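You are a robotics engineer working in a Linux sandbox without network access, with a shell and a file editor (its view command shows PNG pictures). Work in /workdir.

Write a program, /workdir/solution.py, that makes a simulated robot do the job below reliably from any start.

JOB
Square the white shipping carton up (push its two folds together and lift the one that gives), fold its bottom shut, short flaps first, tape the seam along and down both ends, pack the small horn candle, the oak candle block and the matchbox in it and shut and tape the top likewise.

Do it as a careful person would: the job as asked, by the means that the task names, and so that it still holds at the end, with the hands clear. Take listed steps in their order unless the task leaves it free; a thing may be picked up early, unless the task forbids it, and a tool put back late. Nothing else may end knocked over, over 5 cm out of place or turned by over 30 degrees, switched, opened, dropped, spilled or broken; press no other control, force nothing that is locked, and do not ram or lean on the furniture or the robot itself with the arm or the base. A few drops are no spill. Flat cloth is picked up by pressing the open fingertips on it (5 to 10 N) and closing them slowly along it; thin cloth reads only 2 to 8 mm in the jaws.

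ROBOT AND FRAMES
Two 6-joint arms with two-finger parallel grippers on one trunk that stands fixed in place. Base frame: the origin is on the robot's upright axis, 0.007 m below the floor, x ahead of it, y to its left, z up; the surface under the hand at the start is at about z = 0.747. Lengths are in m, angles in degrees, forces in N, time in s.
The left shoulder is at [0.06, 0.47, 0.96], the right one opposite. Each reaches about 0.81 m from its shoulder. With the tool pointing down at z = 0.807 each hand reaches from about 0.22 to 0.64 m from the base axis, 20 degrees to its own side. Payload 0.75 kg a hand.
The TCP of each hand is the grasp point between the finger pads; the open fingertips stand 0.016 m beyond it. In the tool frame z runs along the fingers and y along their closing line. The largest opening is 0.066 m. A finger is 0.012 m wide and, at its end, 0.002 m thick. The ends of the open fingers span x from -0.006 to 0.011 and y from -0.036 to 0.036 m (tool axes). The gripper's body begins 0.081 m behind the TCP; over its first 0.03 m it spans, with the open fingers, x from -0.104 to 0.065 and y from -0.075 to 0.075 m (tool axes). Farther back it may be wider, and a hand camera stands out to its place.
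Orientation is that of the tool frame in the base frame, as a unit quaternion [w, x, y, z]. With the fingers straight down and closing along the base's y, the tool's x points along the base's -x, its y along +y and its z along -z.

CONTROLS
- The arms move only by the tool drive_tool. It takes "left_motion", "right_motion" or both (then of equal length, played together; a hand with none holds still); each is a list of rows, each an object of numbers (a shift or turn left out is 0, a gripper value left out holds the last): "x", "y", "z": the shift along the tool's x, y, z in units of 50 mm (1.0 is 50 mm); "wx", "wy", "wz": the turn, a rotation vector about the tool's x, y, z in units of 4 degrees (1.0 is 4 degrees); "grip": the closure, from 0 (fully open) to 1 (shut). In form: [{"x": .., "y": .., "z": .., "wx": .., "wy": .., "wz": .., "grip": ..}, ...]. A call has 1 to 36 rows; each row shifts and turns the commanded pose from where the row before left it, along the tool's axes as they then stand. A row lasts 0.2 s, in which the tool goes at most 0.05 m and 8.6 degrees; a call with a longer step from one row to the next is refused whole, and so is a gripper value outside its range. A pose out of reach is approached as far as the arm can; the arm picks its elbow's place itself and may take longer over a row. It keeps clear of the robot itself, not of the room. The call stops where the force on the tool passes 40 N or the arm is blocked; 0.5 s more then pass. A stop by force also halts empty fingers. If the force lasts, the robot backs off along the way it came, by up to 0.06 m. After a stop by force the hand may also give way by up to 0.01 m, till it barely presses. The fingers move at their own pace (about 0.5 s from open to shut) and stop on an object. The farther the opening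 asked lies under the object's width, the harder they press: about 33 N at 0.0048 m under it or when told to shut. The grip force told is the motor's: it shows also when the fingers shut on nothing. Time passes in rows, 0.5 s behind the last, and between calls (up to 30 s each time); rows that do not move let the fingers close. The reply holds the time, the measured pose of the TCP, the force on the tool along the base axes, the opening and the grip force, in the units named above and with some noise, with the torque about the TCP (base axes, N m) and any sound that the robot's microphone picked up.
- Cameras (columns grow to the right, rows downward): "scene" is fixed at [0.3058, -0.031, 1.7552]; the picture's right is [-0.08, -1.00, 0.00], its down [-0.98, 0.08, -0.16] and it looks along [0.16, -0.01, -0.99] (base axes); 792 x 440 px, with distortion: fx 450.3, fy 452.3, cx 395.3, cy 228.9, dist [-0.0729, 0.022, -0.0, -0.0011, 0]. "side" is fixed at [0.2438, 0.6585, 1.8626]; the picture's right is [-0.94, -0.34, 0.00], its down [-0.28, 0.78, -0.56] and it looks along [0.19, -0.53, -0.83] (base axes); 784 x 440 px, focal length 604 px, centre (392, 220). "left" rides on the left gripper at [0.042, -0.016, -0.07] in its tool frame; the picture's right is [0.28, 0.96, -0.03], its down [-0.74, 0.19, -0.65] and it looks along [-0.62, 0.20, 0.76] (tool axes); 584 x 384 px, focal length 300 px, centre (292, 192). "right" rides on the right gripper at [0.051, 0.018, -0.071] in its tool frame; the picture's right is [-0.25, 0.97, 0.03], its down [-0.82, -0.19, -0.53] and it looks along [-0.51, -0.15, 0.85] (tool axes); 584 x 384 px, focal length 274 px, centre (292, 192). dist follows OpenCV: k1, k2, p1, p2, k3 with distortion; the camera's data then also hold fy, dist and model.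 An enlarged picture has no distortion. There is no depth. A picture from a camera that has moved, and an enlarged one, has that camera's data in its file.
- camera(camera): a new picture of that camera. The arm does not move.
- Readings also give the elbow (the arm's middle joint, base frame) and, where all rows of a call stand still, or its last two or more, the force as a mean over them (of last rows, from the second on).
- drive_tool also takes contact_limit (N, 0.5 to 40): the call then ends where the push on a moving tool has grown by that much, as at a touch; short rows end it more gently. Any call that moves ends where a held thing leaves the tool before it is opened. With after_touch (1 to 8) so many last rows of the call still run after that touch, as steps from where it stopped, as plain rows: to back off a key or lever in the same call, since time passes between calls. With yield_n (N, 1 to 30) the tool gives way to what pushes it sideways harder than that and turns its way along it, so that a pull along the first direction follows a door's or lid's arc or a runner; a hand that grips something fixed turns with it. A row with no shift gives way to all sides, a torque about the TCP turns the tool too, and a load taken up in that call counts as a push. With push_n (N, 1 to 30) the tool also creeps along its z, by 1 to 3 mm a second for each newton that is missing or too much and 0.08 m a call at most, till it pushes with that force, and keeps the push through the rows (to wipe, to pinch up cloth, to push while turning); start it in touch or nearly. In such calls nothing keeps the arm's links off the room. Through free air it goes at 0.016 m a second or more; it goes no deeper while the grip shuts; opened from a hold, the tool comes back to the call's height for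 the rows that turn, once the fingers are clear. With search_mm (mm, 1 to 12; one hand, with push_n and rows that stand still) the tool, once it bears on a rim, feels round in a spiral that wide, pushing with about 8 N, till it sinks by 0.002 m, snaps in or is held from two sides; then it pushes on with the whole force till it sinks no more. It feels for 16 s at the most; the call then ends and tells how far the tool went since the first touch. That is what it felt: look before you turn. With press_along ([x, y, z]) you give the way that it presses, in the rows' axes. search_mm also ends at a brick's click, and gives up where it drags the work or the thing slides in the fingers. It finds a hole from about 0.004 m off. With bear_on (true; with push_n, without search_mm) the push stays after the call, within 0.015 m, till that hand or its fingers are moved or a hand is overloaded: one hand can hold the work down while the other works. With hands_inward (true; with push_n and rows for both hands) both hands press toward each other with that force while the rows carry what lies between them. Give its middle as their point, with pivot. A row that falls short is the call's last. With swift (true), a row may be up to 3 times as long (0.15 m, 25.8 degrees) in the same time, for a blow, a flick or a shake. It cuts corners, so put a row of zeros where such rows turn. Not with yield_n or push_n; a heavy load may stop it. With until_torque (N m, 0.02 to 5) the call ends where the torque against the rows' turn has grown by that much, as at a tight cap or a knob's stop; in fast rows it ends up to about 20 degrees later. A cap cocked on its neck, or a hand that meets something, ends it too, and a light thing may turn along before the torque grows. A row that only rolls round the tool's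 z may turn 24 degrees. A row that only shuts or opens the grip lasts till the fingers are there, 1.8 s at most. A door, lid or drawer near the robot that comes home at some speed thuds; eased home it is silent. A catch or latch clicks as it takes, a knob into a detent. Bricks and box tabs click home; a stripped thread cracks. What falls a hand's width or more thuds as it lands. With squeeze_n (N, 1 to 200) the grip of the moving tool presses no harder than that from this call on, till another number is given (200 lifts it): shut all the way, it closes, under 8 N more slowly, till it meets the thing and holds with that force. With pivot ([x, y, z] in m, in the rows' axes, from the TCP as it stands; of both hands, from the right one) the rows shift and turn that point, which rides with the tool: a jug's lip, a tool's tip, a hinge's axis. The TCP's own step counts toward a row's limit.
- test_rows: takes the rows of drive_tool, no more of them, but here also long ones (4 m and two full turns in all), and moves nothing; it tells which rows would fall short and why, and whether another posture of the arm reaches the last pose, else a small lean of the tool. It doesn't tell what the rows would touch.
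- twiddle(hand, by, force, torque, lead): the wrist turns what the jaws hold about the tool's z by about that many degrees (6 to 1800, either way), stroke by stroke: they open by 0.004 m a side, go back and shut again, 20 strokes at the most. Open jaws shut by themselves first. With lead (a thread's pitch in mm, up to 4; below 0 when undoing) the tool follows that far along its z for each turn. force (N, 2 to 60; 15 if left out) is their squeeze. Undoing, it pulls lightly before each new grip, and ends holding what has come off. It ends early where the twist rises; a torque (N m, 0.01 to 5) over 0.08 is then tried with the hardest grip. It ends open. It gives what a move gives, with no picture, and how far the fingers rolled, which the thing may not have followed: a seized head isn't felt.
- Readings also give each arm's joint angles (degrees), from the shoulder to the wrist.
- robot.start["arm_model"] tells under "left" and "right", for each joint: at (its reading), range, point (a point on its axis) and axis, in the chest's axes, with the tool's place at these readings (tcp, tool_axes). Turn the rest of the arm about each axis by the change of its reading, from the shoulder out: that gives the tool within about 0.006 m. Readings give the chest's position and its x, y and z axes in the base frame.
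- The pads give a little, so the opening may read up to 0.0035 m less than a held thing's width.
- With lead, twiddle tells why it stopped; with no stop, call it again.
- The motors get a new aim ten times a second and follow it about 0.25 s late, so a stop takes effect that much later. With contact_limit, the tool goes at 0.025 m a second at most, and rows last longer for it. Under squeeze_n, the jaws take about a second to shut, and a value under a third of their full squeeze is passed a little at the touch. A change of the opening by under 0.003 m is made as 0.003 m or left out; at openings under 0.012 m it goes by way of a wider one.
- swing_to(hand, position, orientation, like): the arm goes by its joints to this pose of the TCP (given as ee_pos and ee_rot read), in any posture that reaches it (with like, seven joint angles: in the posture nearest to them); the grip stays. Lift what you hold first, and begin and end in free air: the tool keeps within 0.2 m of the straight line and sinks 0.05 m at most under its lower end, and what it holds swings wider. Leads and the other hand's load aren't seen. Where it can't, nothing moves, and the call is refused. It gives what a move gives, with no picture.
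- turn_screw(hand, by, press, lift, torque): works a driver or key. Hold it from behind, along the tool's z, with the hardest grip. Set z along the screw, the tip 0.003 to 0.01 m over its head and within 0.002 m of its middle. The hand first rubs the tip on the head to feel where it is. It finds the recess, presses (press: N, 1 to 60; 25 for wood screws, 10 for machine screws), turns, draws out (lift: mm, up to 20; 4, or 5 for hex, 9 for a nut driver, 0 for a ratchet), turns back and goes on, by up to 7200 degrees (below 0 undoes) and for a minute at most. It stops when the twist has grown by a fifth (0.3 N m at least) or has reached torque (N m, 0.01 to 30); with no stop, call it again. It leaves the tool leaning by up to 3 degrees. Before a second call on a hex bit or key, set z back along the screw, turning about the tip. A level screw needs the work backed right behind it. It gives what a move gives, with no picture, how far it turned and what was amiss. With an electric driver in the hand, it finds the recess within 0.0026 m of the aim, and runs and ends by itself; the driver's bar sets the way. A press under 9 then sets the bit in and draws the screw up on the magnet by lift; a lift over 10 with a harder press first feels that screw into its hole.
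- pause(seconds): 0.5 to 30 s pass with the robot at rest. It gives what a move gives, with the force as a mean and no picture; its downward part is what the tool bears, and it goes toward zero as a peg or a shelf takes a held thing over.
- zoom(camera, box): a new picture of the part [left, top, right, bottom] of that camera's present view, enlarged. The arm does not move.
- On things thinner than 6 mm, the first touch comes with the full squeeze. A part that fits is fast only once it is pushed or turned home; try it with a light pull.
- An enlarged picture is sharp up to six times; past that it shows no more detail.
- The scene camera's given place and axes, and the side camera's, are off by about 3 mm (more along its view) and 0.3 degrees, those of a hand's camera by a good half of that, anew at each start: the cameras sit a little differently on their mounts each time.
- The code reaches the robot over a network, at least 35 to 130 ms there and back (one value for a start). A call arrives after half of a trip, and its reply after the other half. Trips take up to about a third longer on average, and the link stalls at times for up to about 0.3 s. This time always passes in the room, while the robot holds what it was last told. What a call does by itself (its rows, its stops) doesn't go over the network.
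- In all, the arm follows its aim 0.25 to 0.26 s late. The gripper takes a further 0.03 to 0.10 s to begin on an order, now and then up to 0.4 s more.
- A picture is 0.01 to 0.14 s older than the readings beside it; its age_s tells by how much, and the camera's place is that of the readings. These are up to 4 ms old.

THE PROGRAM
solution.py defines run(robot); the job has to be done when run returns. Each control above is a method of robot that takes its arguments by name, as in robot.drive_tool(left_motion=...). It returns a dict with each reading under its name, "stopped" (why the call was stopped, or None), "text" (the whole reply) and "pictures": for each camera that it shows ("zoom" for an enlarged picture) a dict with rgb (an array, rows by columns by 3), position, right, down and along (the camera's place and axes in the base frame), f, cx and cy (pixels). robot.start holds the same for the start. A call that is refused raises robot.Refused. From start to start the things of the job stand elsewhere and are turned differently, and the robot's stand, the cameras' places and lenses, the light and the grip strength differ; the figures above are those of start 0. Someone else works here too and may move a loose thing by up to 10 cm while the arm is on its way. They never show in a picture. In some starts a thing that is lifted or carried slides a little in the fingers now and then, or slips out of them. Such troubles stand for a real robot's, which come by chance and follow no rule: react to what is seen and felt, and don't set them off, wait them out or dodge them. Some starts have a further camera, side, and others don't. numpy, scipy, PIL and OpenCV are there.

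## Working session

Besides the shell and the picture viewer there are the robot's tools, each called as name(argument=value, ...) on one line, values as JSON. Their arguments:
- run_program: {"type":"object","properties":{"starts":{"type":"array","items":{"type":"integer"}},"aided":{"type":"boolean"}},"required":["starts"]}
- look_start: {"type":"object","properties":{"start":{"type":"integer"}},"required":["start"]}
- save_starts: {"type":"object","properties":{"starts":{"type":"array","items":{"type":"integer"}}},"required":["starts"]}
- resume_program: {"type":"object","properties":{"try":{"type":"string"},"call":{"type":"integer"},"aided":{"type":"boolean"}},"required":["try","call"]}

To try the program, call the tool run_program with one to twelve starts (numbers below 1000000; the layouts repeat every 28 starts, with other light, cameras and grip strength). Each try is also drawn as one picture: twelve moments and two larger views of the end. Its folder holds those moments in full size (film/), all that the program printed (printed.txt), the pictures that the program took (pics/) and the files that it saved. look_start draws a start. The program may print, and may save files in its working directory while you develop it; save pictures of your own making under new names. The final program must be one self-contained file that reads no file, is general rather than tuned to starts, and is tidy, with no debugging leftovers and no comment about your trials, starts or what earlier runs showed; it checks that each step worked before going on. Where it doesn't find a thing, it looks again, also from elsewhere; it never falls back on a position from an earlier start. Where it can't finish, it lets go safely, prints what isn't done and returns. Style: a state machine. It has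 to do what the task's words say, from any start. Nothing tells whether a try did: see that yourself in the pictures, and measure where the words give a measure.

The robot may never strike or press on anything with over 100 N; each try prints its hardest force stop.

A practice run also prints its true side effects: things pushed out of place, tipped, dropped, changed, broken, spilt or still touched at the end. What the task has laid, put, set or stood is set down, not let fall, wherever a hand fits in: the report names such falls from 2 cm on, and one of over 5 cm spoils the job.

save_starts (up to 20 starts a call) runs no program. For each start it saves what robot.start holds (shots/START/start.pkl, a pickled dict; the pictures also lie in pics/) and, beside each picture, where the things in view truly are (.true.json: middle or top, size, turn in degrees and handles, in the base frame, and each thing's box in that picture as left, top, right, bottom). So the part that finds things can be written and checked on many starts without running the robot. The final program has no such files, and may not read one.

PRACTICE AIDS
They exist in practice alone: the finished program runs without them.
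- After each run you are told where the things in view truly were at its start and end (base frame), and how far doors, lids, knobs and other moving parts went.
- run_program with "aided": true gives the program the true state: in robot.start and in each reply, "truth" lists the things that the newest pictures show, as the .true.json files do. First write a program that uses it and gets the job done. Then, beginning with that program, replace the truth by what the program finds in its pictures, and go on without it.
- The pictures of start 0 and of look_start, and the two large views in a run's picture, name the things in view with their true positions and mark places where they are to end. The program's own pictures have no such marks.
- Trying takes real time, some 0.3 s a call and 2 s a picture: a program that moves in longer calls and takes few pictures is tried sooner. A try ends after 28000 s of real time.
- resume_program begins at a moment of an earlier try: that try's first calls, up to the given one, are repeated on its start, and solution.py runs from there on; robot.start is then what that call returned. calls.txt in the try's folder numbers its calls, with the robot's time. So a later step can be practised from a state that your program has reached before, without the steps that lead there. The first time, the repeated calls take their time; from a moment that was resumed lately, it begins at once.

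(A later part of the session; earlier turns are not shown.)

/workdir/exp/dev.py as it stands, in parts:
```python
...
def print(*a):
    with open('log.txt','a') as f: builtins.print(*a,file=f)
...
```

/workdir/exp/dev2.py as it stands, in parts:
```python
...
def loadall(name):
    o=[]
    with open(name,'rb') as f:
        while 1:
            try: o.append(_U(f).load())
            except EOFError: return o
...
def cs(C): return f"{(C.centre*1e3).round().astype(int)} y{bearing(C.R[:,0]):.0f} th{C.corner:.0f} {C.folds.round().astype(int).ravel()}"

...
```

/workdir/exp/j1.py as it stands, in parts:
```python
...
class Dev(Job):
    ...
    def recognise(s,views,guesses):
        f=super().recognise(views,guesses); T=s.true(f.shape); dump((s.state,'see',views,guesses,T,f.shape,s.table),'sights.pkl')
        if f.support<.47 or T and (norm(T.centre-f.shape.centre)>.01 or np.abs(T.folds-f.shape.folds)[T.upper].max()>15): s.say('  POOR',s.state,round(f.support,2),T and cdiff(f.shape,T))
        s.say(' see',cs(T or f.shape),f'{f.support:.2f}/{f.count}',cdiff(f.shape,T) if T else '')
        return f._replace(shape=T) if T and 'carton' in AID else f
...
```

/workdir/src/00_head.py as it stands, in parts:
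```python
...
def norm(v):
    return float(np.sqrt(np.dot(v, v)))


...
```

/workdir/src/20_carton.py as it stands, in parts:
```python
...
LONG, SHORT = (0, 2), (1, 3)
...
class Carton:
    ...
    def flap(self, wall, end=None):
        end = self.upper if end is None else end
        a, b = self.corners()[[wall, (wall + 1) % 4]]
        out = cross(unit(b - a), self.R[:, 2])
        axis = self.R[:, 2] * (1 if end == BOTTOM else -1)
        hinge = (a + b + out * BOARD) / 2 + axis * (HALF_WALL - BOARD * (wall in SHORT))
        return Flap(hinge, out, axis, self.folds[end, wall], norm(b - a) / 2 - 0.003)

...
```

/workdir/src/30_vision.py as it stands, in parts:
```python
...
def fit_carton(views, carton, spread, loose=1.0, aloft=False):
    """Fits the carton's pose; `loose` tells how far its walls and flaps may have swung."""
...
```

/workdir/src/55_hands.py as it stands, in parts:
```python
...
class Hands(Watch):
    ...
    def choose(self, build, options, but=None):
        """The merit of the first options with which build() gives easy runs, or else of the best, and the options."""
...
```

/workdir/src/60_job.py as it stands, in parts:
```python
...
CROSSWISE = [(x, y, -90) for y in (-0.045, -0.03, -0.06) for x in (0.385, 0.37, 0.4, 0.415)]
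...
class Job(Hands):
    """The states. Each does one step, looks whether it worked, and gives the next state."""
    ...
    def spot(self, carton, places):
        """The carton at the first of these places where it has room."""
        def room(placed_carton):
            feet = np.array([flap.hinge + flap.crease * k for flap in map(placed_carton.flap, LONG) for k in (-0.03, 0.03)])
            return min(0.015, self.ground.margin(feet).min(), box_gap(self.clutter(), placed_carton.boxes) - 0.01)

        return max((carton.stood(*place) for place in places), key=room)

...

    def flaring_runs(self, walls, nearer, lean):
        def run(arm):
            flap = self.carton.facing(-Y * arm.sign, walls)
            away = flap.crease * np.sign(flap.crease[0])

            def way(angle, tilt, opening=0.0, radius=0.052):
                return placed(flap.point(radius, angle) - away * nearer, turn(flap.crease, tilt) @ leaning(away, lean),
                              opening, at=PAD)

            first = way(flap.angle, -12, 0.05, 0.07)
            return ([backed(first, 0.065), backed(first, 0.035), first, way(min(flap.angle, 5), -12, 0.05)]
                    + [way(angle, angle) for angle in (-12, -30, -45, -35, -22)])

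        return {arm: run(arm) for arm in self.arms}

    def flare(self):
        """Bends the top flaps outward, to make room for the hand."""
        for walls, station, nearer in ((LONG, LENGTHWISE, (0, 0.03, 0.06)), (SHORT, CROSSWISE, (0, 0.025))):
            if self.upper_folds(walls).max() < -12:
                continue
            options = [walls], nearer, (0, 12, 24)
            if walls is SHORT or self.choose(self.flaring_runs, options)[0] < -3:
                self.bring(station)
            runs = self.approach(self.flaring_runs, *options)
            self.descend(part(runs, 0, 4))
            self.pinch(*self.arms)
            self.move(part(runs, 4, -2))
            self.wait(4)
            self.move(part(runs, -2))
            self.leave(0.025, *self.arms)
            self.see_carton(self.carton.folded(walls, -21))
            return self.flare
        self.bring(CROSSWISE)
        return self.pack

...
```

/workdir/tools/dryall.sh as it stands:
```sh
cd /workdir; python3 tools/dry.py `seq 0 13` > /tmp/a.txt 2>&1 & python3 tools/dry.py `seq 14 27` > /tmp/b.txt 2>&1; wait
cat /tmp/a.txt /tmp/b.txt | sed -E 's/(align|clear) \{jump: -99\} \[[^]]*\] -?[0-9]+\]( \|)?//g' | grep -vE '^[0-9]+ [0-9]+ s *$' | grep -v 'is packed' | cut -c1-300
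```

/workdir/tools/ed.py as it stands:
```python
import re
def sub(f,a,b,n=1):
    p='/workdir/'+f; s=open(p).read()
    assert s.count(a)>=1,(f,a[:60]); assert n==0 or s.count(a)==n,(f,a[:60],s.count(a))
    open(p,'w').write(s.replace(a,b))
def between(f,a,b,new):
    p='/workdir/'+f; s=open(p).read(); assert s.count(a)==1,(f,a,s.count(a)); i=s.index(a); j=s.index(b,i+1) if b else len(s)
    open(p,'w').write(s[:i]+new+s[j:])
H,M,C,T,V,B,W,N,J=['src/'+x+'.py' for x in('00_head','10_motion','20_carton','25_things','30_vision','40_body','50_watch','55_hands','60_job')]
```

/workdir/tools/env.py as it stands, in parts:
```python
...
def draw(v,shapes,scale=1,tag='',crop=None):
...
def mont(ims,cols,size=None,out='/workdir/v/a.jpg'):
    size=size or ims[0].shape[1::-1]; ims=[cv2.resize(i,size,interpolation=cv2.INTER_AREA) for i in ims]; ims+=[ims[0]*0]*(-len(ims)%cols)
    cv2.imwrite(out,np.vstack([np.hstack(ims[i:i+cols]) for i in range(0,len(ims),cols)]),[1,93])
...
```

```bash
cd /workdir && sed -n '/^def fit_carton/,/^def carton_places/p' src/30_vision.py | head -90; cat > /tmp/t.py <<'E'
exec(open('/workdir/tools/env.py').read())
S=[s for s in loadall('/workdir/runs/078_start328/sights.pkl') if s[0]=='recover']
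st,_,views,guesses,T,F,table=S[0]
for s in (T,F):
    f=fit_carton(views,s,0.004); print(f.support,f.count,f.shape.folds[1])
mont([draw(v,[F,T],1,crop=384) for v in views],4)
for r in sorted(glob.glob('/workdir/runs/07[158]_*')):
    f=sorted(glob.glob(r+'/state_*_flare_*'),key=lambda f:int(f.split('state_')[1].split('_')[0]))[0]; j=loadall(f)[0][0]; j.failures=Counter()
    print(r[-3:],cs(j.carton)[:20],[(round(m),o[1:]) for m,o in (Job.choose(j,j.flaring_runs,([LONG],n,l)) for n,l in (((0,.03,.06),(0,12,24)),((0,.03,.06,-.03),(0,12,24,-12,6,18,30,-24))))])
E
python3 /tmp/t.py
```

```text
def fit_carton(views, carton, spread, loose=1.0, aloft=False):
    """Fits the carton's pose; `loose` tells how far its walls and flaps may have swung."""
    folds = np.full((2, 4), 3.0)
    folds[carton.upper] = 10
    folds[carton.folds.min(axis=1) > 80] = 0.3
    rocking = vec(0.002, 1.5, 1.5) * (4 if aloft else 1)
    return fit(views, carton.nudged, np.r_[spread * 2, spread * 2, rocking, 8, 6 * loose, folds.ravel() * loose], spread)


def best_carton(views, guesses):
    """The best fit from these guesses; one that lies far from its guess is tried afresh from there."""
    guess, found = max(((guess, fit_carton(views, guess, 0.02)) for guess in guesses), key=lambda pair: pair[1].support)
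    carton = found.shape
    if np.abs(carton.corners() - guess.corners()).max() < 0.012:
        return found
    return best_fit([found, fit_carton(views, guess.stood(*carton.centre[:2], bearing(carton.R[:, 0])), 0.02)])


def refold(views, found):
    """Tries whether the upper flaps of a standing carton fit better at quite other angles."""
    if abs(found.shape.R[2, 2]) > 0.9 and not found.shape.shut:
        for walls, angle in itertools.product([LONG, SHORT, *zip(LONG + SHORT)], (-8, 45, 88)):
            if all(abs(angle - found.shape.flap(wall).angle) > 22 for wall in walls):
                other = fit_carton(views, found.shape.folded(walls, angle), 0.012)
                if other.support > found.support + 0.025 and other.support * other.count > found.support * found.count:
                    found = other
    return found


def upend(views, found, table):
    """A carton with one end shut has the same outline upside down; tries whether it fits clearly better so."""
    carton = found.shape
    if carton.folds[BOTTOM].min() > 80 and np.abs(carton.folds[TOP]).max() < 14:
        other = fit_carton(views, carton.rolled(180).resting(table), 0.02)
        if other.support > found.support + 0.08:
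            return other
    return found


def tape_votes(views, middle, along, across):
    """For points of the line middle +- along, on a face of the carton: how many more views show tape than none."""
    grid = middle + np.linspace(-1, 1, 21)[:, None, None] * along + np.linspace(-0.06, 0.06, 25)[:, None] * across
    votes = np.zeros(len(grid))
    for view in views:
        if unit(view.place() - middle) @ cross(unit(along), across) > 0.3:
            warmth = sample(view.blurred(0.7), view.project(grid)) @ [0, 1, 1]
            taped = np.mean(warmth[:, 9:16] > np.percentile(warmth, 30) + 0.3, axis=1) > 0.6
            votes += view.shows(grid[:, 6:19]).all(axis=1) * np.where(taped, 1, -1)
    return votes


# A plan of the table, in which things are searched for.
CELL = 0.003
PLAN = np.stack(np.meshgrid(np.arange(0.14, 0.8, CELL), np.arange(-0.85, 0.9, CELL), 0, indexing='ij'), -1)[:, :, 0]


def cells(points):
    """The columns and rows of points in the plan."""
    return ((points - PLAN[0, 0]) / CELL)[..., 1::-1]


def disc(radius):
    return cv2.getStructuringElement(cv2.MORPH_ELLIPSE, (2 * round(radius / CELL) + 1,) * 2)


def plan_pictures(views, height, blur=0.7):
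    """What each view shows of a level plane, and where it shows it."""
    for view in views:
        pixels = view.project(PLAN + Z * height)
        yield sample(view.blurred(blur), pixels), (sample(view.free, pixels) > 0.99).astype(np.float32)


def peaks(scores, yaws, symmetry, apart):
    """The spots of the plan and the yaws with the best scores, each somewhat apart from those before."""
    while True:
        best, *spot = np.unravel_index(scores.argmax(), scores.shape)
        centre = PLAN[tuple(spot)]
        yield centre, yaws[best]
        distance = np.linalg.norm(PLAN - centre, axis=2)
        scores[:, distance < 0.04] *= 0.9
        scores[(np.abs(wrap(yaws - yaws[best], symmetry)) < apart)[:, None, None] & (distance < 0.015)] = 0


def paleness(views, height):
    """How much paler than the wood a level plane looks, from -1 to 0.4."""
    total, weight = np.zeros(PLAN.shape[:2], np.float32), 0.3
    for colours, shown in plan_pictures(views, height):
        tint = np.abs(colours @ [0, 1, 1])
        if shown.sum() > 2000:
            total += shown * np.clip(1.6 - 3 * tint / max(0.5, np.percentile(tint[shown > 0], 85)), -1, 0.4)
0.7654582219389818 164 [-17.5305   0.4229 -15.7753  -0.7822]
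0.6770856894777796 143 [-16.9842   0.5593  10.0474  -0.7854]
221 [410 -37 794] y-20 t [(2, (0.03, 0)), (5, (0.03, 30))]
223 [390 -22 801] y-20 t [(5, (0, 0)), (5, (0, 0))]
227 [401 -36 801] y-20 t [(4, (0.03, 0)), (4, (0.03, 0))]
228 [396 -25 799] y-19 t [(5, (0, 0)), (5, (0, 0))]
246 [402 -36 798] y-20 t [(3, (0, 0)), (5, (0.03, 30))]
248 [401 -35 801] y-20 t [(2, (0.03, 0)), (5, (0.03, 30))]
257 [432 -40 792] y-21 t [(1, (0.03, 0)), (5, (0.06, 30))]
315 [402 -32 791] y-20 t [(5, (0, 0)), (5, (0, 0))]
316 [391 -19 788] y-19 t [(5, (0, 0)), (5, (0, 0))]
317 [408 -32 783] y-20 t [(5, (0, 0)), (5, (0, 0))]
318 [400 -33 798] y-19 t [(3, (0.03, 0)), (5, (0.03, 30))]
319 [403 -30 790] y-20 t [(5, (0, 0)), (5, (0, 0))]
320 [391 -27 790] y-20 t [(5, (0, 0)), (5, (0, 0))]
321 [419 -39 796] y-20 t [(5, (0.03, 0)), (5, (0.03, 0))]
322 [389 -28 786] y-20 t [(3, (0, 0)), (5, (0.06, -12))]
323 [415 -39 791] y-20 t [(4, (0.03, 0)), (4, (0.03, 0))]
324 [401 -36 799] y-21 t [(2, (0.03, 0)), (5, (0.03, 30))]
325 [398 -30 790] y-20 t [(5, (0, 0)), (5, (0, 0))]
326 [395 -31 789] y-19 t [(5, (0, 0)), (5, (0, 0))]
327 [407 -38 788] y-20 t [(1, (0.03, 0)), (5, (0.03, 30))]
328 [411 -41 786] y-21 t [(-1, (0, 12)), (5, (0.03, 30))]
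```

View /workdir/v/a.jpg

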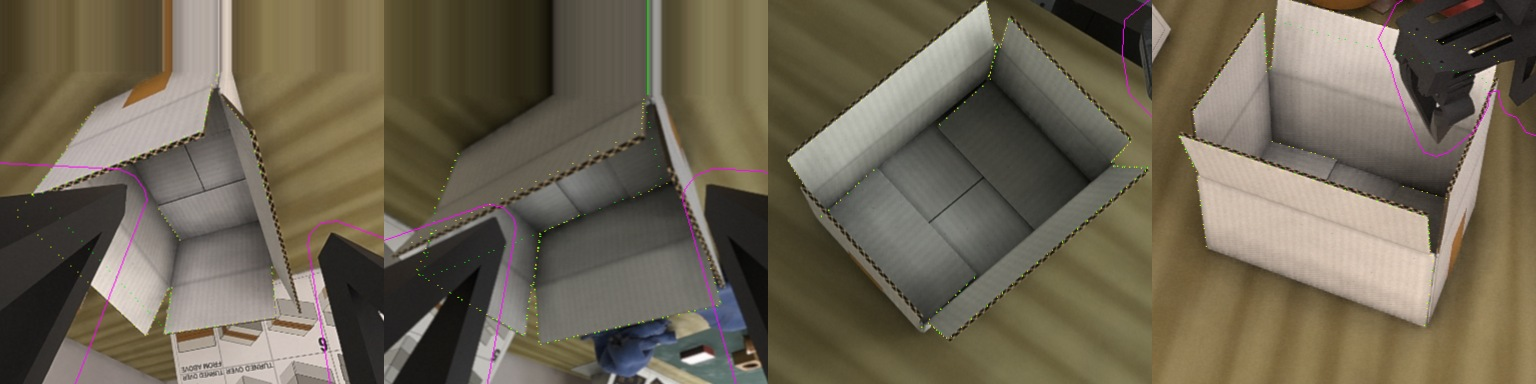

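```bash
cd /workdir && cat > /tmp/e.py <<'E'
exec(open('/workdir/tools/ed.py').read())
sub(V,"(-8, 45, 88)):","(-20, 3, 45, 88)):")
sub(V,"found.shape.flap(wall).angle) > 22 for","found.shape.flap(wall).angle) > 17 for")
sub(J,'''    def flaring_runs(self, walls, nearer, lean):
        def run(arm):
''','''    def flaring_runs(self, walls, *stances):
        def run(arm, nearer, lean):
''')
sub(J,'''for angle in (-12, -30, -45, -35, -22)])

        return {arm: run(arm) for arm in self.arms}
''','''for angle in (-12, -30, -45, -35, -22)])

        return {arm: run(arm, *stance) for arm, stance in zip(self.arms, stances)}
''')
sub(J,'''            options = [walls], nearer, (0, 12, 24)
            if walls is SHORT or self.choose(self.flaring_runs, options)[0] < -3:
''','''            stances = list(itertools.product(nearer, (0, 12, -12, 24)))
            options = [walls], stances, stances
            if walls is SHORT or self.choose(self.flaring_runs, options)[0] < 0:
''')
E
python3 /tmp/e.py; cat > /tmp/t.py <<'E'
exec(open('/workdir/tools/env.py').read())
for r in sorted(glob.glob('/workdir/runs/07[158]_*')):
    f=sorted(glob.glob(r+'/state_*_flare_*'),key=lambda f:int(f.split('state_')[1].split('_')[0])); j=loadall(f[0])[0][0]; j.failures=Counter()
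    s=list(itertools.product((0,.03,.06),(0,12,-12,24))); m,o=Job.choose(j,j.flaring_runs,([LONG],s,s))
    j.carton=j.spot(j.carton,CROSSWISE); s=list(itertools.product((0,.025),(0,12,-12,24))); m2,o2=Job.choose(j,j.flaring_runs,([SHORT],s,s))
    print(r[-3:],round(m),*o[1:],round(m2),*o2[1:],end=' | ')
E
python3 /tmp/t.py; cat > /tmp/t2.py <<'E'
exec(open('/workdir/tools/env.py').read())
n=0;t0=time.time()
for r in sorted(glob.glob('/workdir/runs/07[158]_*'))[int(sys.argv[1])::2]:
    for st,kind,views,guesses,T,F,table in loadall(r+'/sights.pkl'):
        if kind!='see' or not T: continue
        j=Job.__new__(Job); j.table=table; f=j.recognise(views,guesses); n+=1
        e=lambda s:np.abs(s.folds-T.folds)[T.upper].max()
        if max(e(f.shape),e(F))>6 or norm(f.shape.centre-T.centre)>.005: print(r[-3:],st,T.folds[T.upper].round(),F.folds[T.upper].round(),f.shape.folds[T.upper].round(),flush=True)
print(n,(time.time()-t0)/n)
E
(timeout 560 python3 /tmp/t2.py 0 & timeout 560 python3 /tmp/t2.py 1; wait)
```

```text
221 5 (0, 12) (0, 0) 5 (0, 0) (0, 0) | 223 5 (0, 0) (0, 0) 5 (0, 0) (0, 0) | 227 5 (0, 12) (0, 0) 5 (0, 0) (0, 0) | 228 5 (0, 0) (0, 0) 5 (0, 0) (0, 0) | 246 5 (0, 12) (0, 0) 5 (0, 0) (0, 0) | 248 5 (0, 12) (0, 0) 5 (0, 0) (0, 0) | 257 5 (0, 12) (0, 0) 5 (0, 0) (0, 0) | 315 5 (0, 0) (0, 0) 5 (0, 0) (0, 0) | 316 5 (0, 0) (0, 0) 5 (0, 0) (0, 0) | 317 5 (0, 0) (0, 0) 5 (0, 0) (0, 0) | 318 5 (0, 12) (0, 0) 5 (0, 0) (0, 0) | 319 5 (0, 0) (0, 0) 5 (0, 0) (0, 0) | 320 5 (0, 0) (0, 0) 5 (0, 0) (0, 0) | 321 5 (0, 12) (0, 0) 5 (0, 0) (0, 0) | 322 5 (0, 0) (0, -12) 5 (0, 0) (0, 0) | 323 5 (0, 12) (0, 0) 5 (0, 0) (0, 0) | 324 5 (0, 12) (0, 0) 5 (0, 0) (0, 0) | 325 5 (0, 0) (0, 0) 5 (0, 0) (0, 0) | 326 5 (0, 0) (0, 0) 5 (0, 0) (0, 0) | 327 5 (0, 12) (0, 0) 5 (0, 0) (0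, 0) | 328 5 (0, 12) (0, 0) 5 (0, 0) (0, 0) | 221 align [ 0. -0.  0.  0.] [-0. 10. -0. -1.] [-0. 10. -0. -1.]
227 open_up [0. 0. 0. 0.] [6. 8. 0. 1.] [6. 8. 0. 1.]
325 align [0. 0. 0. 0.] [6. 0. 0. 0.] [6. 0. 0. 0.]
```

```bash
cd /workdir && wc -l src/*.py && cat tools/b.sh && cat exp/aid.txt && bash tools/b.sh && python3 tools/smoke.py 3 | tail -2; bash tools/dryall.sh; wc solution.py
```

```text
   116 src/00_head.py
   218 src/10_motion.py
   172 src/20_carton.py
   159 src/25_things.py
   414 src/30_vision.py
   254 src/40_body.py
   210 src/50_watch.py
   181 src/55_hands.py
   685 src/60_job.py
  2409 total
#!/bin/bash
# b.sh [exp file]: builds solution.py from src (+ dev harness + experiment)
cd /workdir; if [ -z "$1" ]; then cat src/*.py > solution.py; else cat src/*.py exp/dev2.py "$@" > solution.py; fi; python3 -m py_compile solution.py; wc -l solution.py
probe
2409 solution.py
tape: the tape does not take
Not done: shutting and taping the bottom, packing the horn candle, packing the candle block, packing the matchbox, shutting and taping the top
  2409  14194 116368 solution.py
```

```bash
cd /workdir && cat src/00_head.py src/10_motion.py src/20_carton.py
```

```text
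"""Sets a shipping carton up, tapes its bottom, packs it and tapes its top."""
import itertools
from collections import Counter, namedtuple
from contextlib import suppress
from functools import cached_property, lru_cache

import cv2
import numpy as np
from scipy.interpolate import CubicSpline
from scipy.spatial.distance import cdist
from scipy.spatial.transform import Rotation

X, Y, Z = np.eye(3)
ZERO = np.zeros(3)


class Trouble(Exception):
    """A step did not work."""


# ---------------------------------------------------------------- geometry

def vec(*values):
    return np.array(values, float)


def norm(v):
    return float(np.sqrt(np.dot(v, v)))


def unit(v):
    return v / norm(v)


def cos(degrees):
    return np.cos(np.radians(degrees))


def sin(degrees):
    return np.sin(np.radians(degrees))


def cross(a, b):
    return vec(a[1] * b[2] - a[2] * b[1], a[2] * b[0] - a[0] * b[2], a[0] * b[1] - a[1] * b[0])


def heading(degrees):
    return vec(cos(degrees), sin(degrees), 0)


def bearing(v):
    return float(np.degrees(np.arctan2(v[1], v[0])))


def wrap(degrees, period=360):
    return (degrees + period / 2) % period - period / 2


def exp_rot(v):
    return cv2.Rodrigues(np.asarray(v, float))[0]


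def log_rot(R):
    return Rotation.from_matrix(R).as_rotvec()


def turn(axis, degrees):
    return exp_rot(unit(axis) * np.radians(degrees))


def angle_between(R1, R2):
    return float(np.degrees(np.arccos(np.clip((np.sum(R1 * R2) - 1) / 2, -1, 1))))


def frame(z, x=None, y=None):
    """Axes with the given z, and x or y as near as can be to the given one."""
    z = unit(z)
    x = unit(cross(y, z)) if x is None else unit(x - z * (x @ z))
    return np.column_stack([x, cross(z, x), z])


def leaning(toward, lean):
    """Axes of a hand that points down and `lean` degrees toward that side, its bulky back up."""
    return frame(toward * sin(lean) - Z * cos(lean), y=cross(Z, toward))


def level(v):
    return v * (X + Y)


Box = namedtuple('Box', 'centre R half')


def box_distance(points, boxes):
    """How far each point lies outside the nearest box."""
    centres, axes, halves = (np.array(part) for part in zip(*boxes))
    local = np.einsum('pbi,bij->pbj', points[:, None] - centres, axes)
    beyond = np.abs(local) - halves
    return (np.linalg.norm(np.maximum(beyond, 0), axis=2) + np.minimum(beyond.max(axis=2), 0)).min(axis=1)


def shadowed(points, rays, boxes):
    """Whether the ray from each point meets a box."""
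    centres, axes, halves = (np.array(part) for part in zip(*boxes))
    local = np.einsum('pbi,bij->pbj', points[:, None] - centres, axes)
    way = np.einsum('pi,bij->pbj', rays, axes) + 1e-12
    enter, leave = -local / way - halves / np.abs(way), -local / way + halves / np.abs(way)
    return np.any(np.maximum(enter.max(axis=2), 0) < leave.min(axis=2), axis=1)


def ball_gap(a, b):
    return float((cdist(a[:, :3], b[:, :3]) - a[:, 3:] - b[:, 3]).min())


def box_gap(balls, boxes):
    return float((box_distance(balls[:, :3], boxes) - balls[:, 3]).min()) if boxes else 1.0

# ---------------------------------------------------------------- the arms

UPPER_ARM, FOREARM, HAND_LENGTH, ELBOW_CRANK = 0.3059, 0.3, 0.1997, np.radians(11.25)
TRUNK_LEAN = 0.5
JOINT_LIMITS = np.radians([[-170, 170], [-100, 67], [22, 174], [-170, 170], [-101, 122], [-171, 171]])
EASY_RANGE = np.radians([[-165, 165], [-95, 64], [38, 170], [-165, 165], [-98, 119], [-166, 166]])
STIFFNESS = vec(82, 230, 280, 60, 120, 33)                     # N m per radian
SAG = np.radians([0, 0.15, 0.19, 0.8, 0.45, 1.0])              # per N m of the arm's weight
DEAD_BAND = np.radians([0.23, 0.03, 0.24, 0.12, 0.07, 0.26])   # what friction holds back
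LOAD_BAND = np.radians([0, 0.092, 0.05, 0.04, 0.04, 0.1])      # and per N m on the joint
OPEN = 0.066
DOWN, UP = (1,), (-1,)   # the two ways that the wrist can bend to give a pose
TIP = vec(0.004, 0, 0.016)
# How far the joints' zeros, the shoulder's place and lean and the hand camera's place may be off.
ARM_ERRORS = np.r_[np.radians([0.8, 0.8, 0.8, 3, 1.2, 2.5]), [0.003] * 3, np.radians([0.3, 0.3]), [0.002] * 3]
# Which of an arm's balls belong together.
FINGER_PARTS = [slice(14, 24), slice(24, 34)]
ARM_PARTS = [slice(0, 7), slice(7, 14), slice(34, 48), slice(48, 53), slice(53, 58)]
RAIL_CORNERS = np.array(list(itertools.product((-0.025, 0.017), (-0.075, 0.075), (-0.098, -0.072), [0.002])))
WRIST_MOTOR = np.array([(-0.025, y, 0.013, 0.033) for y in (-0.018, 0.018)])

# A pose of the TCP, with the jaws' opening, the force to press with at the point `at` and how the wrist is to bend.
Way = namedtuple('Way', 'p R opening force at bends', defaults=(None, ZERO, TIP, DOWN + UP))


def placed(point, R, opening=None, force=ZERO, at=TIP):
    """The way point that brings the point `at` of the tool to `point`."""
    return Way(point - R @ at, R, opening, force, at)


def swung(way, pivot, axis, degrees, step=ZERO):
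    Q = turn(axis, degrees)
    return way._replace(p=pivot + Q @ (way.p - pivot) + step, R=Q @ way.R)


def backed(way, distance, step=ZERO):
    """The way point drawn back along the fingers, pressing on nothing."""
    return way._replace(p=way.p - way.R[:, 2] * distance + step, force=ZERO)


def ease(q):
    """How many degrees the joints stay from their limits, from a stretched elbow and from a straight wrist."""
    return float(np.degrees(min(np.minimum(q - EASY_RANGE[:, 0], EASY_RANGE[:, 1] - q).min(), abs(q[4]) - 0.17)))


def rot_y(a):
    c, s = np.cos(a), np.sin(a)
    return np.array([[c, 0, s], [0, 1, 0], [-s, 0, c]])


def rot_z(a):
    c, s = np.cos(a), np.sin(a)
    return np.array([[c, -s, 0], [s, c, 0], [0, 0, 1]])


@lru_cache(maxsize=64)
def hand_balls(opening):
    """Balls (x, y, z, radius in the tool frame) that fill the gripper."""
    finger = [(5, 1, 12, 5), (4, 4, 1, 8), (-4, 7, -14, 9), (8, 7, -14, 9), (-12, 10, -30, 11), (9, 10, -30, 11),
              (-19, 12, -45, 12), (15, 12, -45, 12), (-12, 14, -62, 12), (8, 14, -62, 12)]
    balls = [(x, side * (y + 500 * opening), z, r) for side in (-1, 1) for x, y, z, r in finger]
    balls += [(x, y, -85, 15) for x in (-12, 4) for y in (-63, -42, 42, 63)]
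    balls += [(x, y, -85, 15) for x in (-22, 15) for y in (-20, 0, 20)]
    balls += [(x, y, z, 18) for x, z in ((-78, -118), (-97, -110)) for y in (-11, 11)]
    balls += [(-55, 0, -120, 15), (53, -16, -80, 14), (53, 16, -80, 14), (-10, 0, -115, 32), (0, 0, -155, 36),
              (0, 0, -200, 40)]
    return np.array(balls) / 1000


class Arm:
    """Kinematics of one arm, as its motors read it and as the cameras find it."""

    def __init__(self, name):
        self.name = name
        self.sign = -1 if name == 'left' else 1
        self.shoulder = vec(0.06, -0.47 * self.sign, 0.96)
        self.error = np.zeros(len(ARM_ERRORS))
        self.bias = np.zeros(6)
        self.direction = np.zeros(6)
        self.grip = None    # the thing that it carries, in the tool frame
        self.busy = False   # it must stay where it is
        self.read = self.q = self.command = self.way = None
        self.width = self.squeeze = 0.0
        self.force = self.torque = ZERO

    @property
    def error(self):
        return self._error

    @error.setter
    def error(self, values):
        self._error = values
        self.offsets, self.shift, lean, self.eye_error = np.split(values, [6, 9, 11])
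        self.lean = exp_rot(np.r_[lean, 0]) @ turn(Y, TRUNK_LEAN)

    def chain(self, q):
        """TCP, tool axes, joint points and joint axes of the ideal arm."""
        s = self.sign
        base = rot_z(s * q[0])
        elbow = self.shoulder + base @ rot_y(q[1] + ELBOW_CRANK)[:, 2] * UPPER_ARM
        fore = base @ rot_y(q[1] + q[2])
        wrist = elbow + fore[:, 2] * FOREARM
        rolled = fore @ rot_z(s * q[3])
        R = rolled @ rot_y(q[4]) @ rot_z(s * q[5])
        points = np.array([self.shoulder, self.shoulder, elbow, wrist, wrist, wrist])
        axes = np.array([Z * s, base[:, 1], base[:, 1], fore[:, 2] * s, rolled[:, 1], R[:, 2] * s])
        return wrist + R[:, 2] * HAND_LENGTH, R, points, axes

    def true_pose(self, q):
        p, R = self.chain(q + self.offsets)[:2]
        return self.shoulder + self.shift + self.lean @ (p - self.shoulder), self.lean @ R

    def pose(self):
        return self.true_pose(self.read)

    def point(self, at=TIP):
        p, R = self.pose()
        return p + R @ at

    def postures(self, way):
        """The joint readings that give a true pose: with the wrist bent down, and with it bent up."""
        s = self.sign
        R = self.lean.T @ way.R
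        w = self.lean.T @ (way.p - self.shoulder - self.shift) - R[:, 2] * HAND_LENGTH
        d = norm(w)
        if not 0.1 < d < UPPER_ARM + FOREARM:
            return []
        waist = np.arctan2(w[1], w[0])
        lift = (np.arctan2(np.hypot(w[0], w[1]), w[2]) - ELBOW_CRANK
                - np.arccos((UPPER_ARM ** 2 + d * d - FOREARM ** 2) / (2 * UPPER_ARM * d)))
        bend = np.pi + ELBOW_CRANK - np.arccos(
            (UPPER_ARM ** 2 + FOREARM ** 2 - d * d) / (2 * UPPER_ARM * FOREARM))
        M = (rot_z(waist) @ rot_y(lift + bend)).T @ R
        pitch = np.arccos(np.clip(M[2, 2], -1, 1))
        both = [vec(s * waist, lift, bend, s * np.arctan2(k * M[1, 2], k * M[0, 2]), k * pitch,
                    s * np.arctan2(k * M[2, 1], -k * M[2, 0])) - self.offsets for k in way.bends]
        return [q for q in both if np.all(q > JOINT_LIMITS[:, 0]) and np.all(q < JOINT_LIMITS[:, 1])]

    def solve(self, way, near):
        return min(self.postures(way), key=lambda q: abs(q[3] - near[3]), default=None)

    def plan(self, ways):
        """The ease of a run of way points and its postures, with the wrist bent down where that is easy."""
        plans = [(-90, [])]
        for q in self.postures(ways[0]):
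            path = [q]
            for way in ways[1:]:
                q = self.solve(way, q)
                if q is None:
                    break
                path.append(q)
            else:
                whirl = np.degrees(np.abs(np.diff(path, axis=0)[:, 3::2]).max(initial=0))
                plans.append((min(*map(ease, path), 65 - whirl), path))
        return max(plans, key=lambda plan: min(plan[0], 6))

    def balls(self, q, opening=None):
        """Balls that fill the arm, and last what it holds, in the base frame."""
        p, R, points, _ = self.chain(q + self.offsets)
        local = hand_balls(self.width if opening is None else opening)
        if self.grip is not None:
            local = np.vstack([local, self.grip.balls])
        t = np.linspace(0, 0.85, 7)[:, None]
        links = points[2] + np.vstack([(points[0] - points[2]) * t[::-1], (points[3] - points[2]) * t])
        centres = (np.vstack([links, p + local[:, :3] @ R.T]) - self.shoulder) @ self.lean.T
        return np.c_[centres + self.shoulder + self.shift, np.r_[np.full(14, 0.04), local[:, 3]]]

    def ideal_hand(self, q):
        """Balls that fill the gripper to its corners and the wrist's motor, where the robot takes them to be."""
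        p, R, points, axes = self.chain(q)
        local = np.vstack([hand_balls(OPEN), RAIL_CORNERS])
        motor = points[3] + WRIST_MOTOR[:, :3] @ frame(R[:, 2], y=axes[4]).T
        return np.c_[np.vstack([p + local[:, :3] @ R.T, motor]), np.r_[local[:, 3], WRIST_MOTOR[:, 3]]]

    def give(self, q, force, at):
        """How far the soft joints lag behind their command under weight and force."""
        p, R, points, axes = self.chain(q)

        def torque(point, f):
            return np.sum(axes * np.cross(point - points, f), axis=1)

        elbow, wrist = points[2], points[3]
        weight = (torque(self.shoulder * 0.35 + elbow * 0.65, -7.85 * Z) * vec(1, 1, 0, 0, 0, 0)
                  + torque(elbow * 0.4 + wrist * 0.6, -6.87 * Z) * vec(1, 1, 1, 0, 0, 0)
                  + torque(wrist + R @ vec(-0.01, 0, 0.085), -7.85 * Z))
        outer = torque(p + R @ at, -force)
        if self.grip is not None:
            outer += torque(p + R @ self.grip.at(self.grip.balance), -Z * self.grip.weight)
        friction = (DEAD_BAND + LOAD_BAND * np.abs(weight + outer)) * self.direction
        return SAG * weight + outer / STIFFNESS - friction

    def aim(self, q, force, at):
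        """The pose to command so that the joints come to rest at q."""
        self.direction = np.clip(self.direction + (q - self.q) / np.radians(0.12), -1, 1)
        self.q = q
        return self.chain(q - self.give(q, force, at) - self.bias)[:2]

    def take(self, reply):
        self.read = np.radians(np.delete(reply[self.name + '_joint angles'], 2))
        w, x, y, z = reply[self.name + '_ee_rot']
        self.read_pose = vec(*reply[self.name + '_ee_pos']), Rotation.from_quat([x, y, z, w]).as_matrix()
        p, R, points, axes = self.chain(self.read)
        jacobian = np.cross(axes, p - points).T
        self.read = self.read + jacobian.T @ np.linalg.solve(
            jacobian @ jacobian.T + 0.01 * np.eye(3), self.read_pose[0] - p)
        self.width = reply[self.name + '_width']
        self.squeeze = reply[self.name + '_gripper_force']
        self.force = vec(*reply[self.name + '_ft_force'])
        self.torque = vec(*reply[self.name + '_ft_torque'])

    def stand(self):
        """Plan on from where the arm really is."""
        self.q = self.read
        self.way = Way(*self.pose())

    def shifted(self, step=ZERO, opening=None, force=ZERO):
        return Way(self.way.p + step, self.way.R, opening, force, self.way.at)


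# ---------------------------------------------------------------- the carton

LENGTH, WIDTH, HALF_WALL, FLAP, BOARD = 0.22, 0.15, 0.0505, 0.076, 0.004
FLAT_CORNER, FLAT_HEIGHT = 2.0, 0.0066   # the flat carton gapes a little; the height of its middle
TAPE_WIDTH = 0.048
BOTTOM, TOP = 0, 1
LONG, SHORT = (0, 2), (1, 3)


def strokes_round(corners, counts):
    """Cuts the sides of a polygon into so many strokes each, of five points each."""
    corners = np.array(corners, float)
    sides = zip(corners, np.roll(corners, -1, axis=0), counts)
    return np.vstack([a + (b - a) * ((np.arange(5 * n) + 0.7) / (5 * n + 0.4)).reshape(n, 5, 1) for a, b, n in sides])


def panel_strokes():
    """Strokes round both faces of the twelve panels, anticlockwise and in half sizes, and their panels."""
    strokes = [strokes_round([(-s, s, -1), (-s, s, 1), (s, s, 1), (s, s, -1)], [3, 8 if panel % 2 == 0 else 6] * 2)
               for panel in range(12) for s in (1, -1)]
    return np.vstack(strokes), np.repeat(np.arange(24) // 2, [len(s) for s in strokes])


PANEL_STROKES, PANEL_OF = panel_strokes()


class Flap(namedtuple('Flap', 'hinge out axis angle half')):
    """A flap: the middle of its crease, its wall's outward normal, the way it points when unfolded."""

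    @property
    def crease(self):
        """The axis about which it folds inward."""
        return cross(self.out, self.axis)

    def along(self, angle=None):
        angle = self.angle if angle is None else angle
        return self.axis * cos(angle) - self.out * sin(angle)

    def normal(self, angle=None):
        return cross(self.along(angle), self.crease)

    def point(self, radius, angle=None):
        return self.hinge + self.along(angle) * radius


class Carton:
    """The tube of four walls with its eight flaps.

    Its x runs along the long walls and its z toward the bottom flaps; `corner` is the
    angle between its walls.
    """

    ink = vec(0.5, -0.4, -0.8)

    def __init__(self, centre, R, corner, folds=None):
        self.centre, self.R, self.corner = centre, R, corner
        self.folds = np.zeros((2, 4)) if folds is None else np.array(folds, float)

    @staticmethod
    def lying(centre, yaw, corner):
        return Carton(centre, frame(cross(heading(yaw), Z), y=Z), corner)

    def moved(self, Q, pivot, step=ZERO):
        return Carton(pivot + Q @ (self.centre - pivot) + step, Q @ self.R, self.corner, self.folds)

    def nudged(self, x):
        """Shifted by x[:3], turned by x[3:6], opened by x[6] and with its flaps folded on by the rest."""
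        rise = self.R[2] @ (heading(self.corner + x[6]) - heading(self.corner)) * WIDTH / 2
        return Carton(self.centre + x[:3] + Z * rise, exp_rot(np.radians(x[3:6])) @ self.R,
                      self.corner + x[6], self.folds + x[7:].reshape(2, 4))

    def resting(self, table):
        """Set level on the table."""
        up = max(np.vstack([self.R.T, -self.R.T]), key=lambda axis: axis[2])
        tilt = cross(up, Z)
        carton = self.moved(exp_rot(tilt / np.sinc(np.arcsin(norm(tilt)) / np.pi)), self.centre)
        lowest = min(box.centre[2] - np.abs(box.R[2]) @ box.half for box in carton.boxes)
        return carton.moved(np.eye(3), ZERO, Z * (table - lowest))

    def opened(self, corner):
        return Carton(self.centre, self.R, corner, self.folds)

    def folded(self, walls, angles):
        """With the upper flaps of these walls at other angles."""
        carton = self.opened(self.corner)
        carton.folds[self.upper, list(walls)] = angles
        return carton

    def stood(self, x, y, yaw):
        """Slid to that place and turned the shorter way till it runs along that yaw."""
        return self.moved(turn(Z, wrap(yaw - bearing(self.R[:, 0]), 180)), self.centre, level(vec(x, y, 0) - self.centre))

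    def rolled(self, degrees):
        return self.moved(turn(self.R[:, 0], degrees), self.centre)

    def tumbled(self):
        """The shapes in which it may come to rest after a mishap."""
        if self.folds.max() > 60:
            return [self.rolled(degrees) for degrees in (180, 90, 270)]
        return ([Carton(self.centre, np.eye(3), corner) for corner in (26, 90, 60, 125, 154)]
                + [Carton.lying(self.centre, 0, corner) for corner in (26, FLAT_CORNER, 14, 60, 90)])

    def lengthwise(self, direction):
        """Its long axis, by the end that points more in that direction."""
        return unit(level(self.R[:, 0])) * np.sign(self.R[:, 0] @ direction)

    def corners(self):
        long = self.R[:, 0] * LENGTH / 2
        short = self.R @ heading(self.corner) * WIDTH / 2
        return self.centre + np.array([-long - short, long - short, long + short, short - long])

    @property
    def upper(self):
        return BOTTOM if self.R[2, 2] > 0 else TOP

    @property
    def shut(self):
        return self.folds[self.upper].min() > 80

    def flap(self, wall, end=None):
        end = self.upper if end is None else end
        a, b = self.corners()[[wall, (wall + 1) % 4]]
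        out = cross(unit(b - a), self.R[:, 2])
        axis = self.R[:, 2] * (1 if end == BOTTOM else -1)
        hinge = (a + b + out * BOARD) / 2 + axis * (HALF_WALL - BOARD * (wall in SHORT))
        return Flap(hinge, out, axis, self.folds[end, wall], norm(b - a) / 2 - 0.003)

    def facing(self, direction, walls, end=None):
        return max((self.flap(wall, end) for wall in walls), key=lambda flap: flap.out @ direction)

    @property
    def lid(self):
        """The middle of its upper side when that is shut."""
        return self.centre + self.flap(0).axis * (HALF_WALL + BOARD / 2)

    @cached_property
    def boxes(self):
        """The walls, the bottom flaps and the top flaps."""
        walls, flaps = [], []
        for end, wall in itertools.product((BOTTOM, TOP), range(4)):
            f = self.flap(wall, end)
            flaps.append(Box(f.point(FLAP / 2), np.column_stack([f.crease, f.normal(), f.along()]),
                             vec(f.half, BOARD / 2, FLAP / 2)))
            if end == BOTTOM:
                height = (f.hinge - self.centre) @ f.axis
                walls.append(Box(f.hinge - f.axis * height, np.column_stack([f.crease, f.out, f.axis]),
                                 vec(f.half + 0.003, BOARD / 2, height)))
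        return walls + flaps

    @cached_property
    def faces(self):
        """The strokes round the panels' broad faces, and those faces' normals."""
        centres, axes, halves = (np.array(part)[PANEL_OF] for part in zip(*self.boxes))
        strokes = centres[:, None] + np.einsum('gij,gkj->gki', axes, PANEL_STROKES * halves[:, None])
        return strokes, axes[:, :, 1] * PANEL_STROKES[:, 0, 1:2]

    def outline(self, eye):
        return self.faces[0]

    def visible(self, strokes, eye):
        middles = strokes.mean(axis=1)
        rays = (eye - middles) / np.linalg.norm(eye - middles, axis=1)[:, None]
        height = PANEL_STROKES[:, :, 2].mean(axis=1)
        on_wall = PANEL_OF < 4
        end = np.where(on_wall, height < 0, PANEL_OF // 4 - 1)
        unbent = (np.where(on_wall, np.abs(height), -height) > 0.999) & (np.abs(self.folds[end, PANEL_OF % 4]) < 35)
        covered = (np.where(on_wall, np.abs(height), height) > 0.999) & (self.folds.min(axis=1)[end] > 80)
        seen = (np.sum(self.faces[1] * rays, axis=1) > 0.15) & ~unbent & ~covered
        seen[seen] = ~shadowed(middles[seen] + self.faces[1][seen] * 0.0005, rays[seen], self.boxes)
        return seen
```

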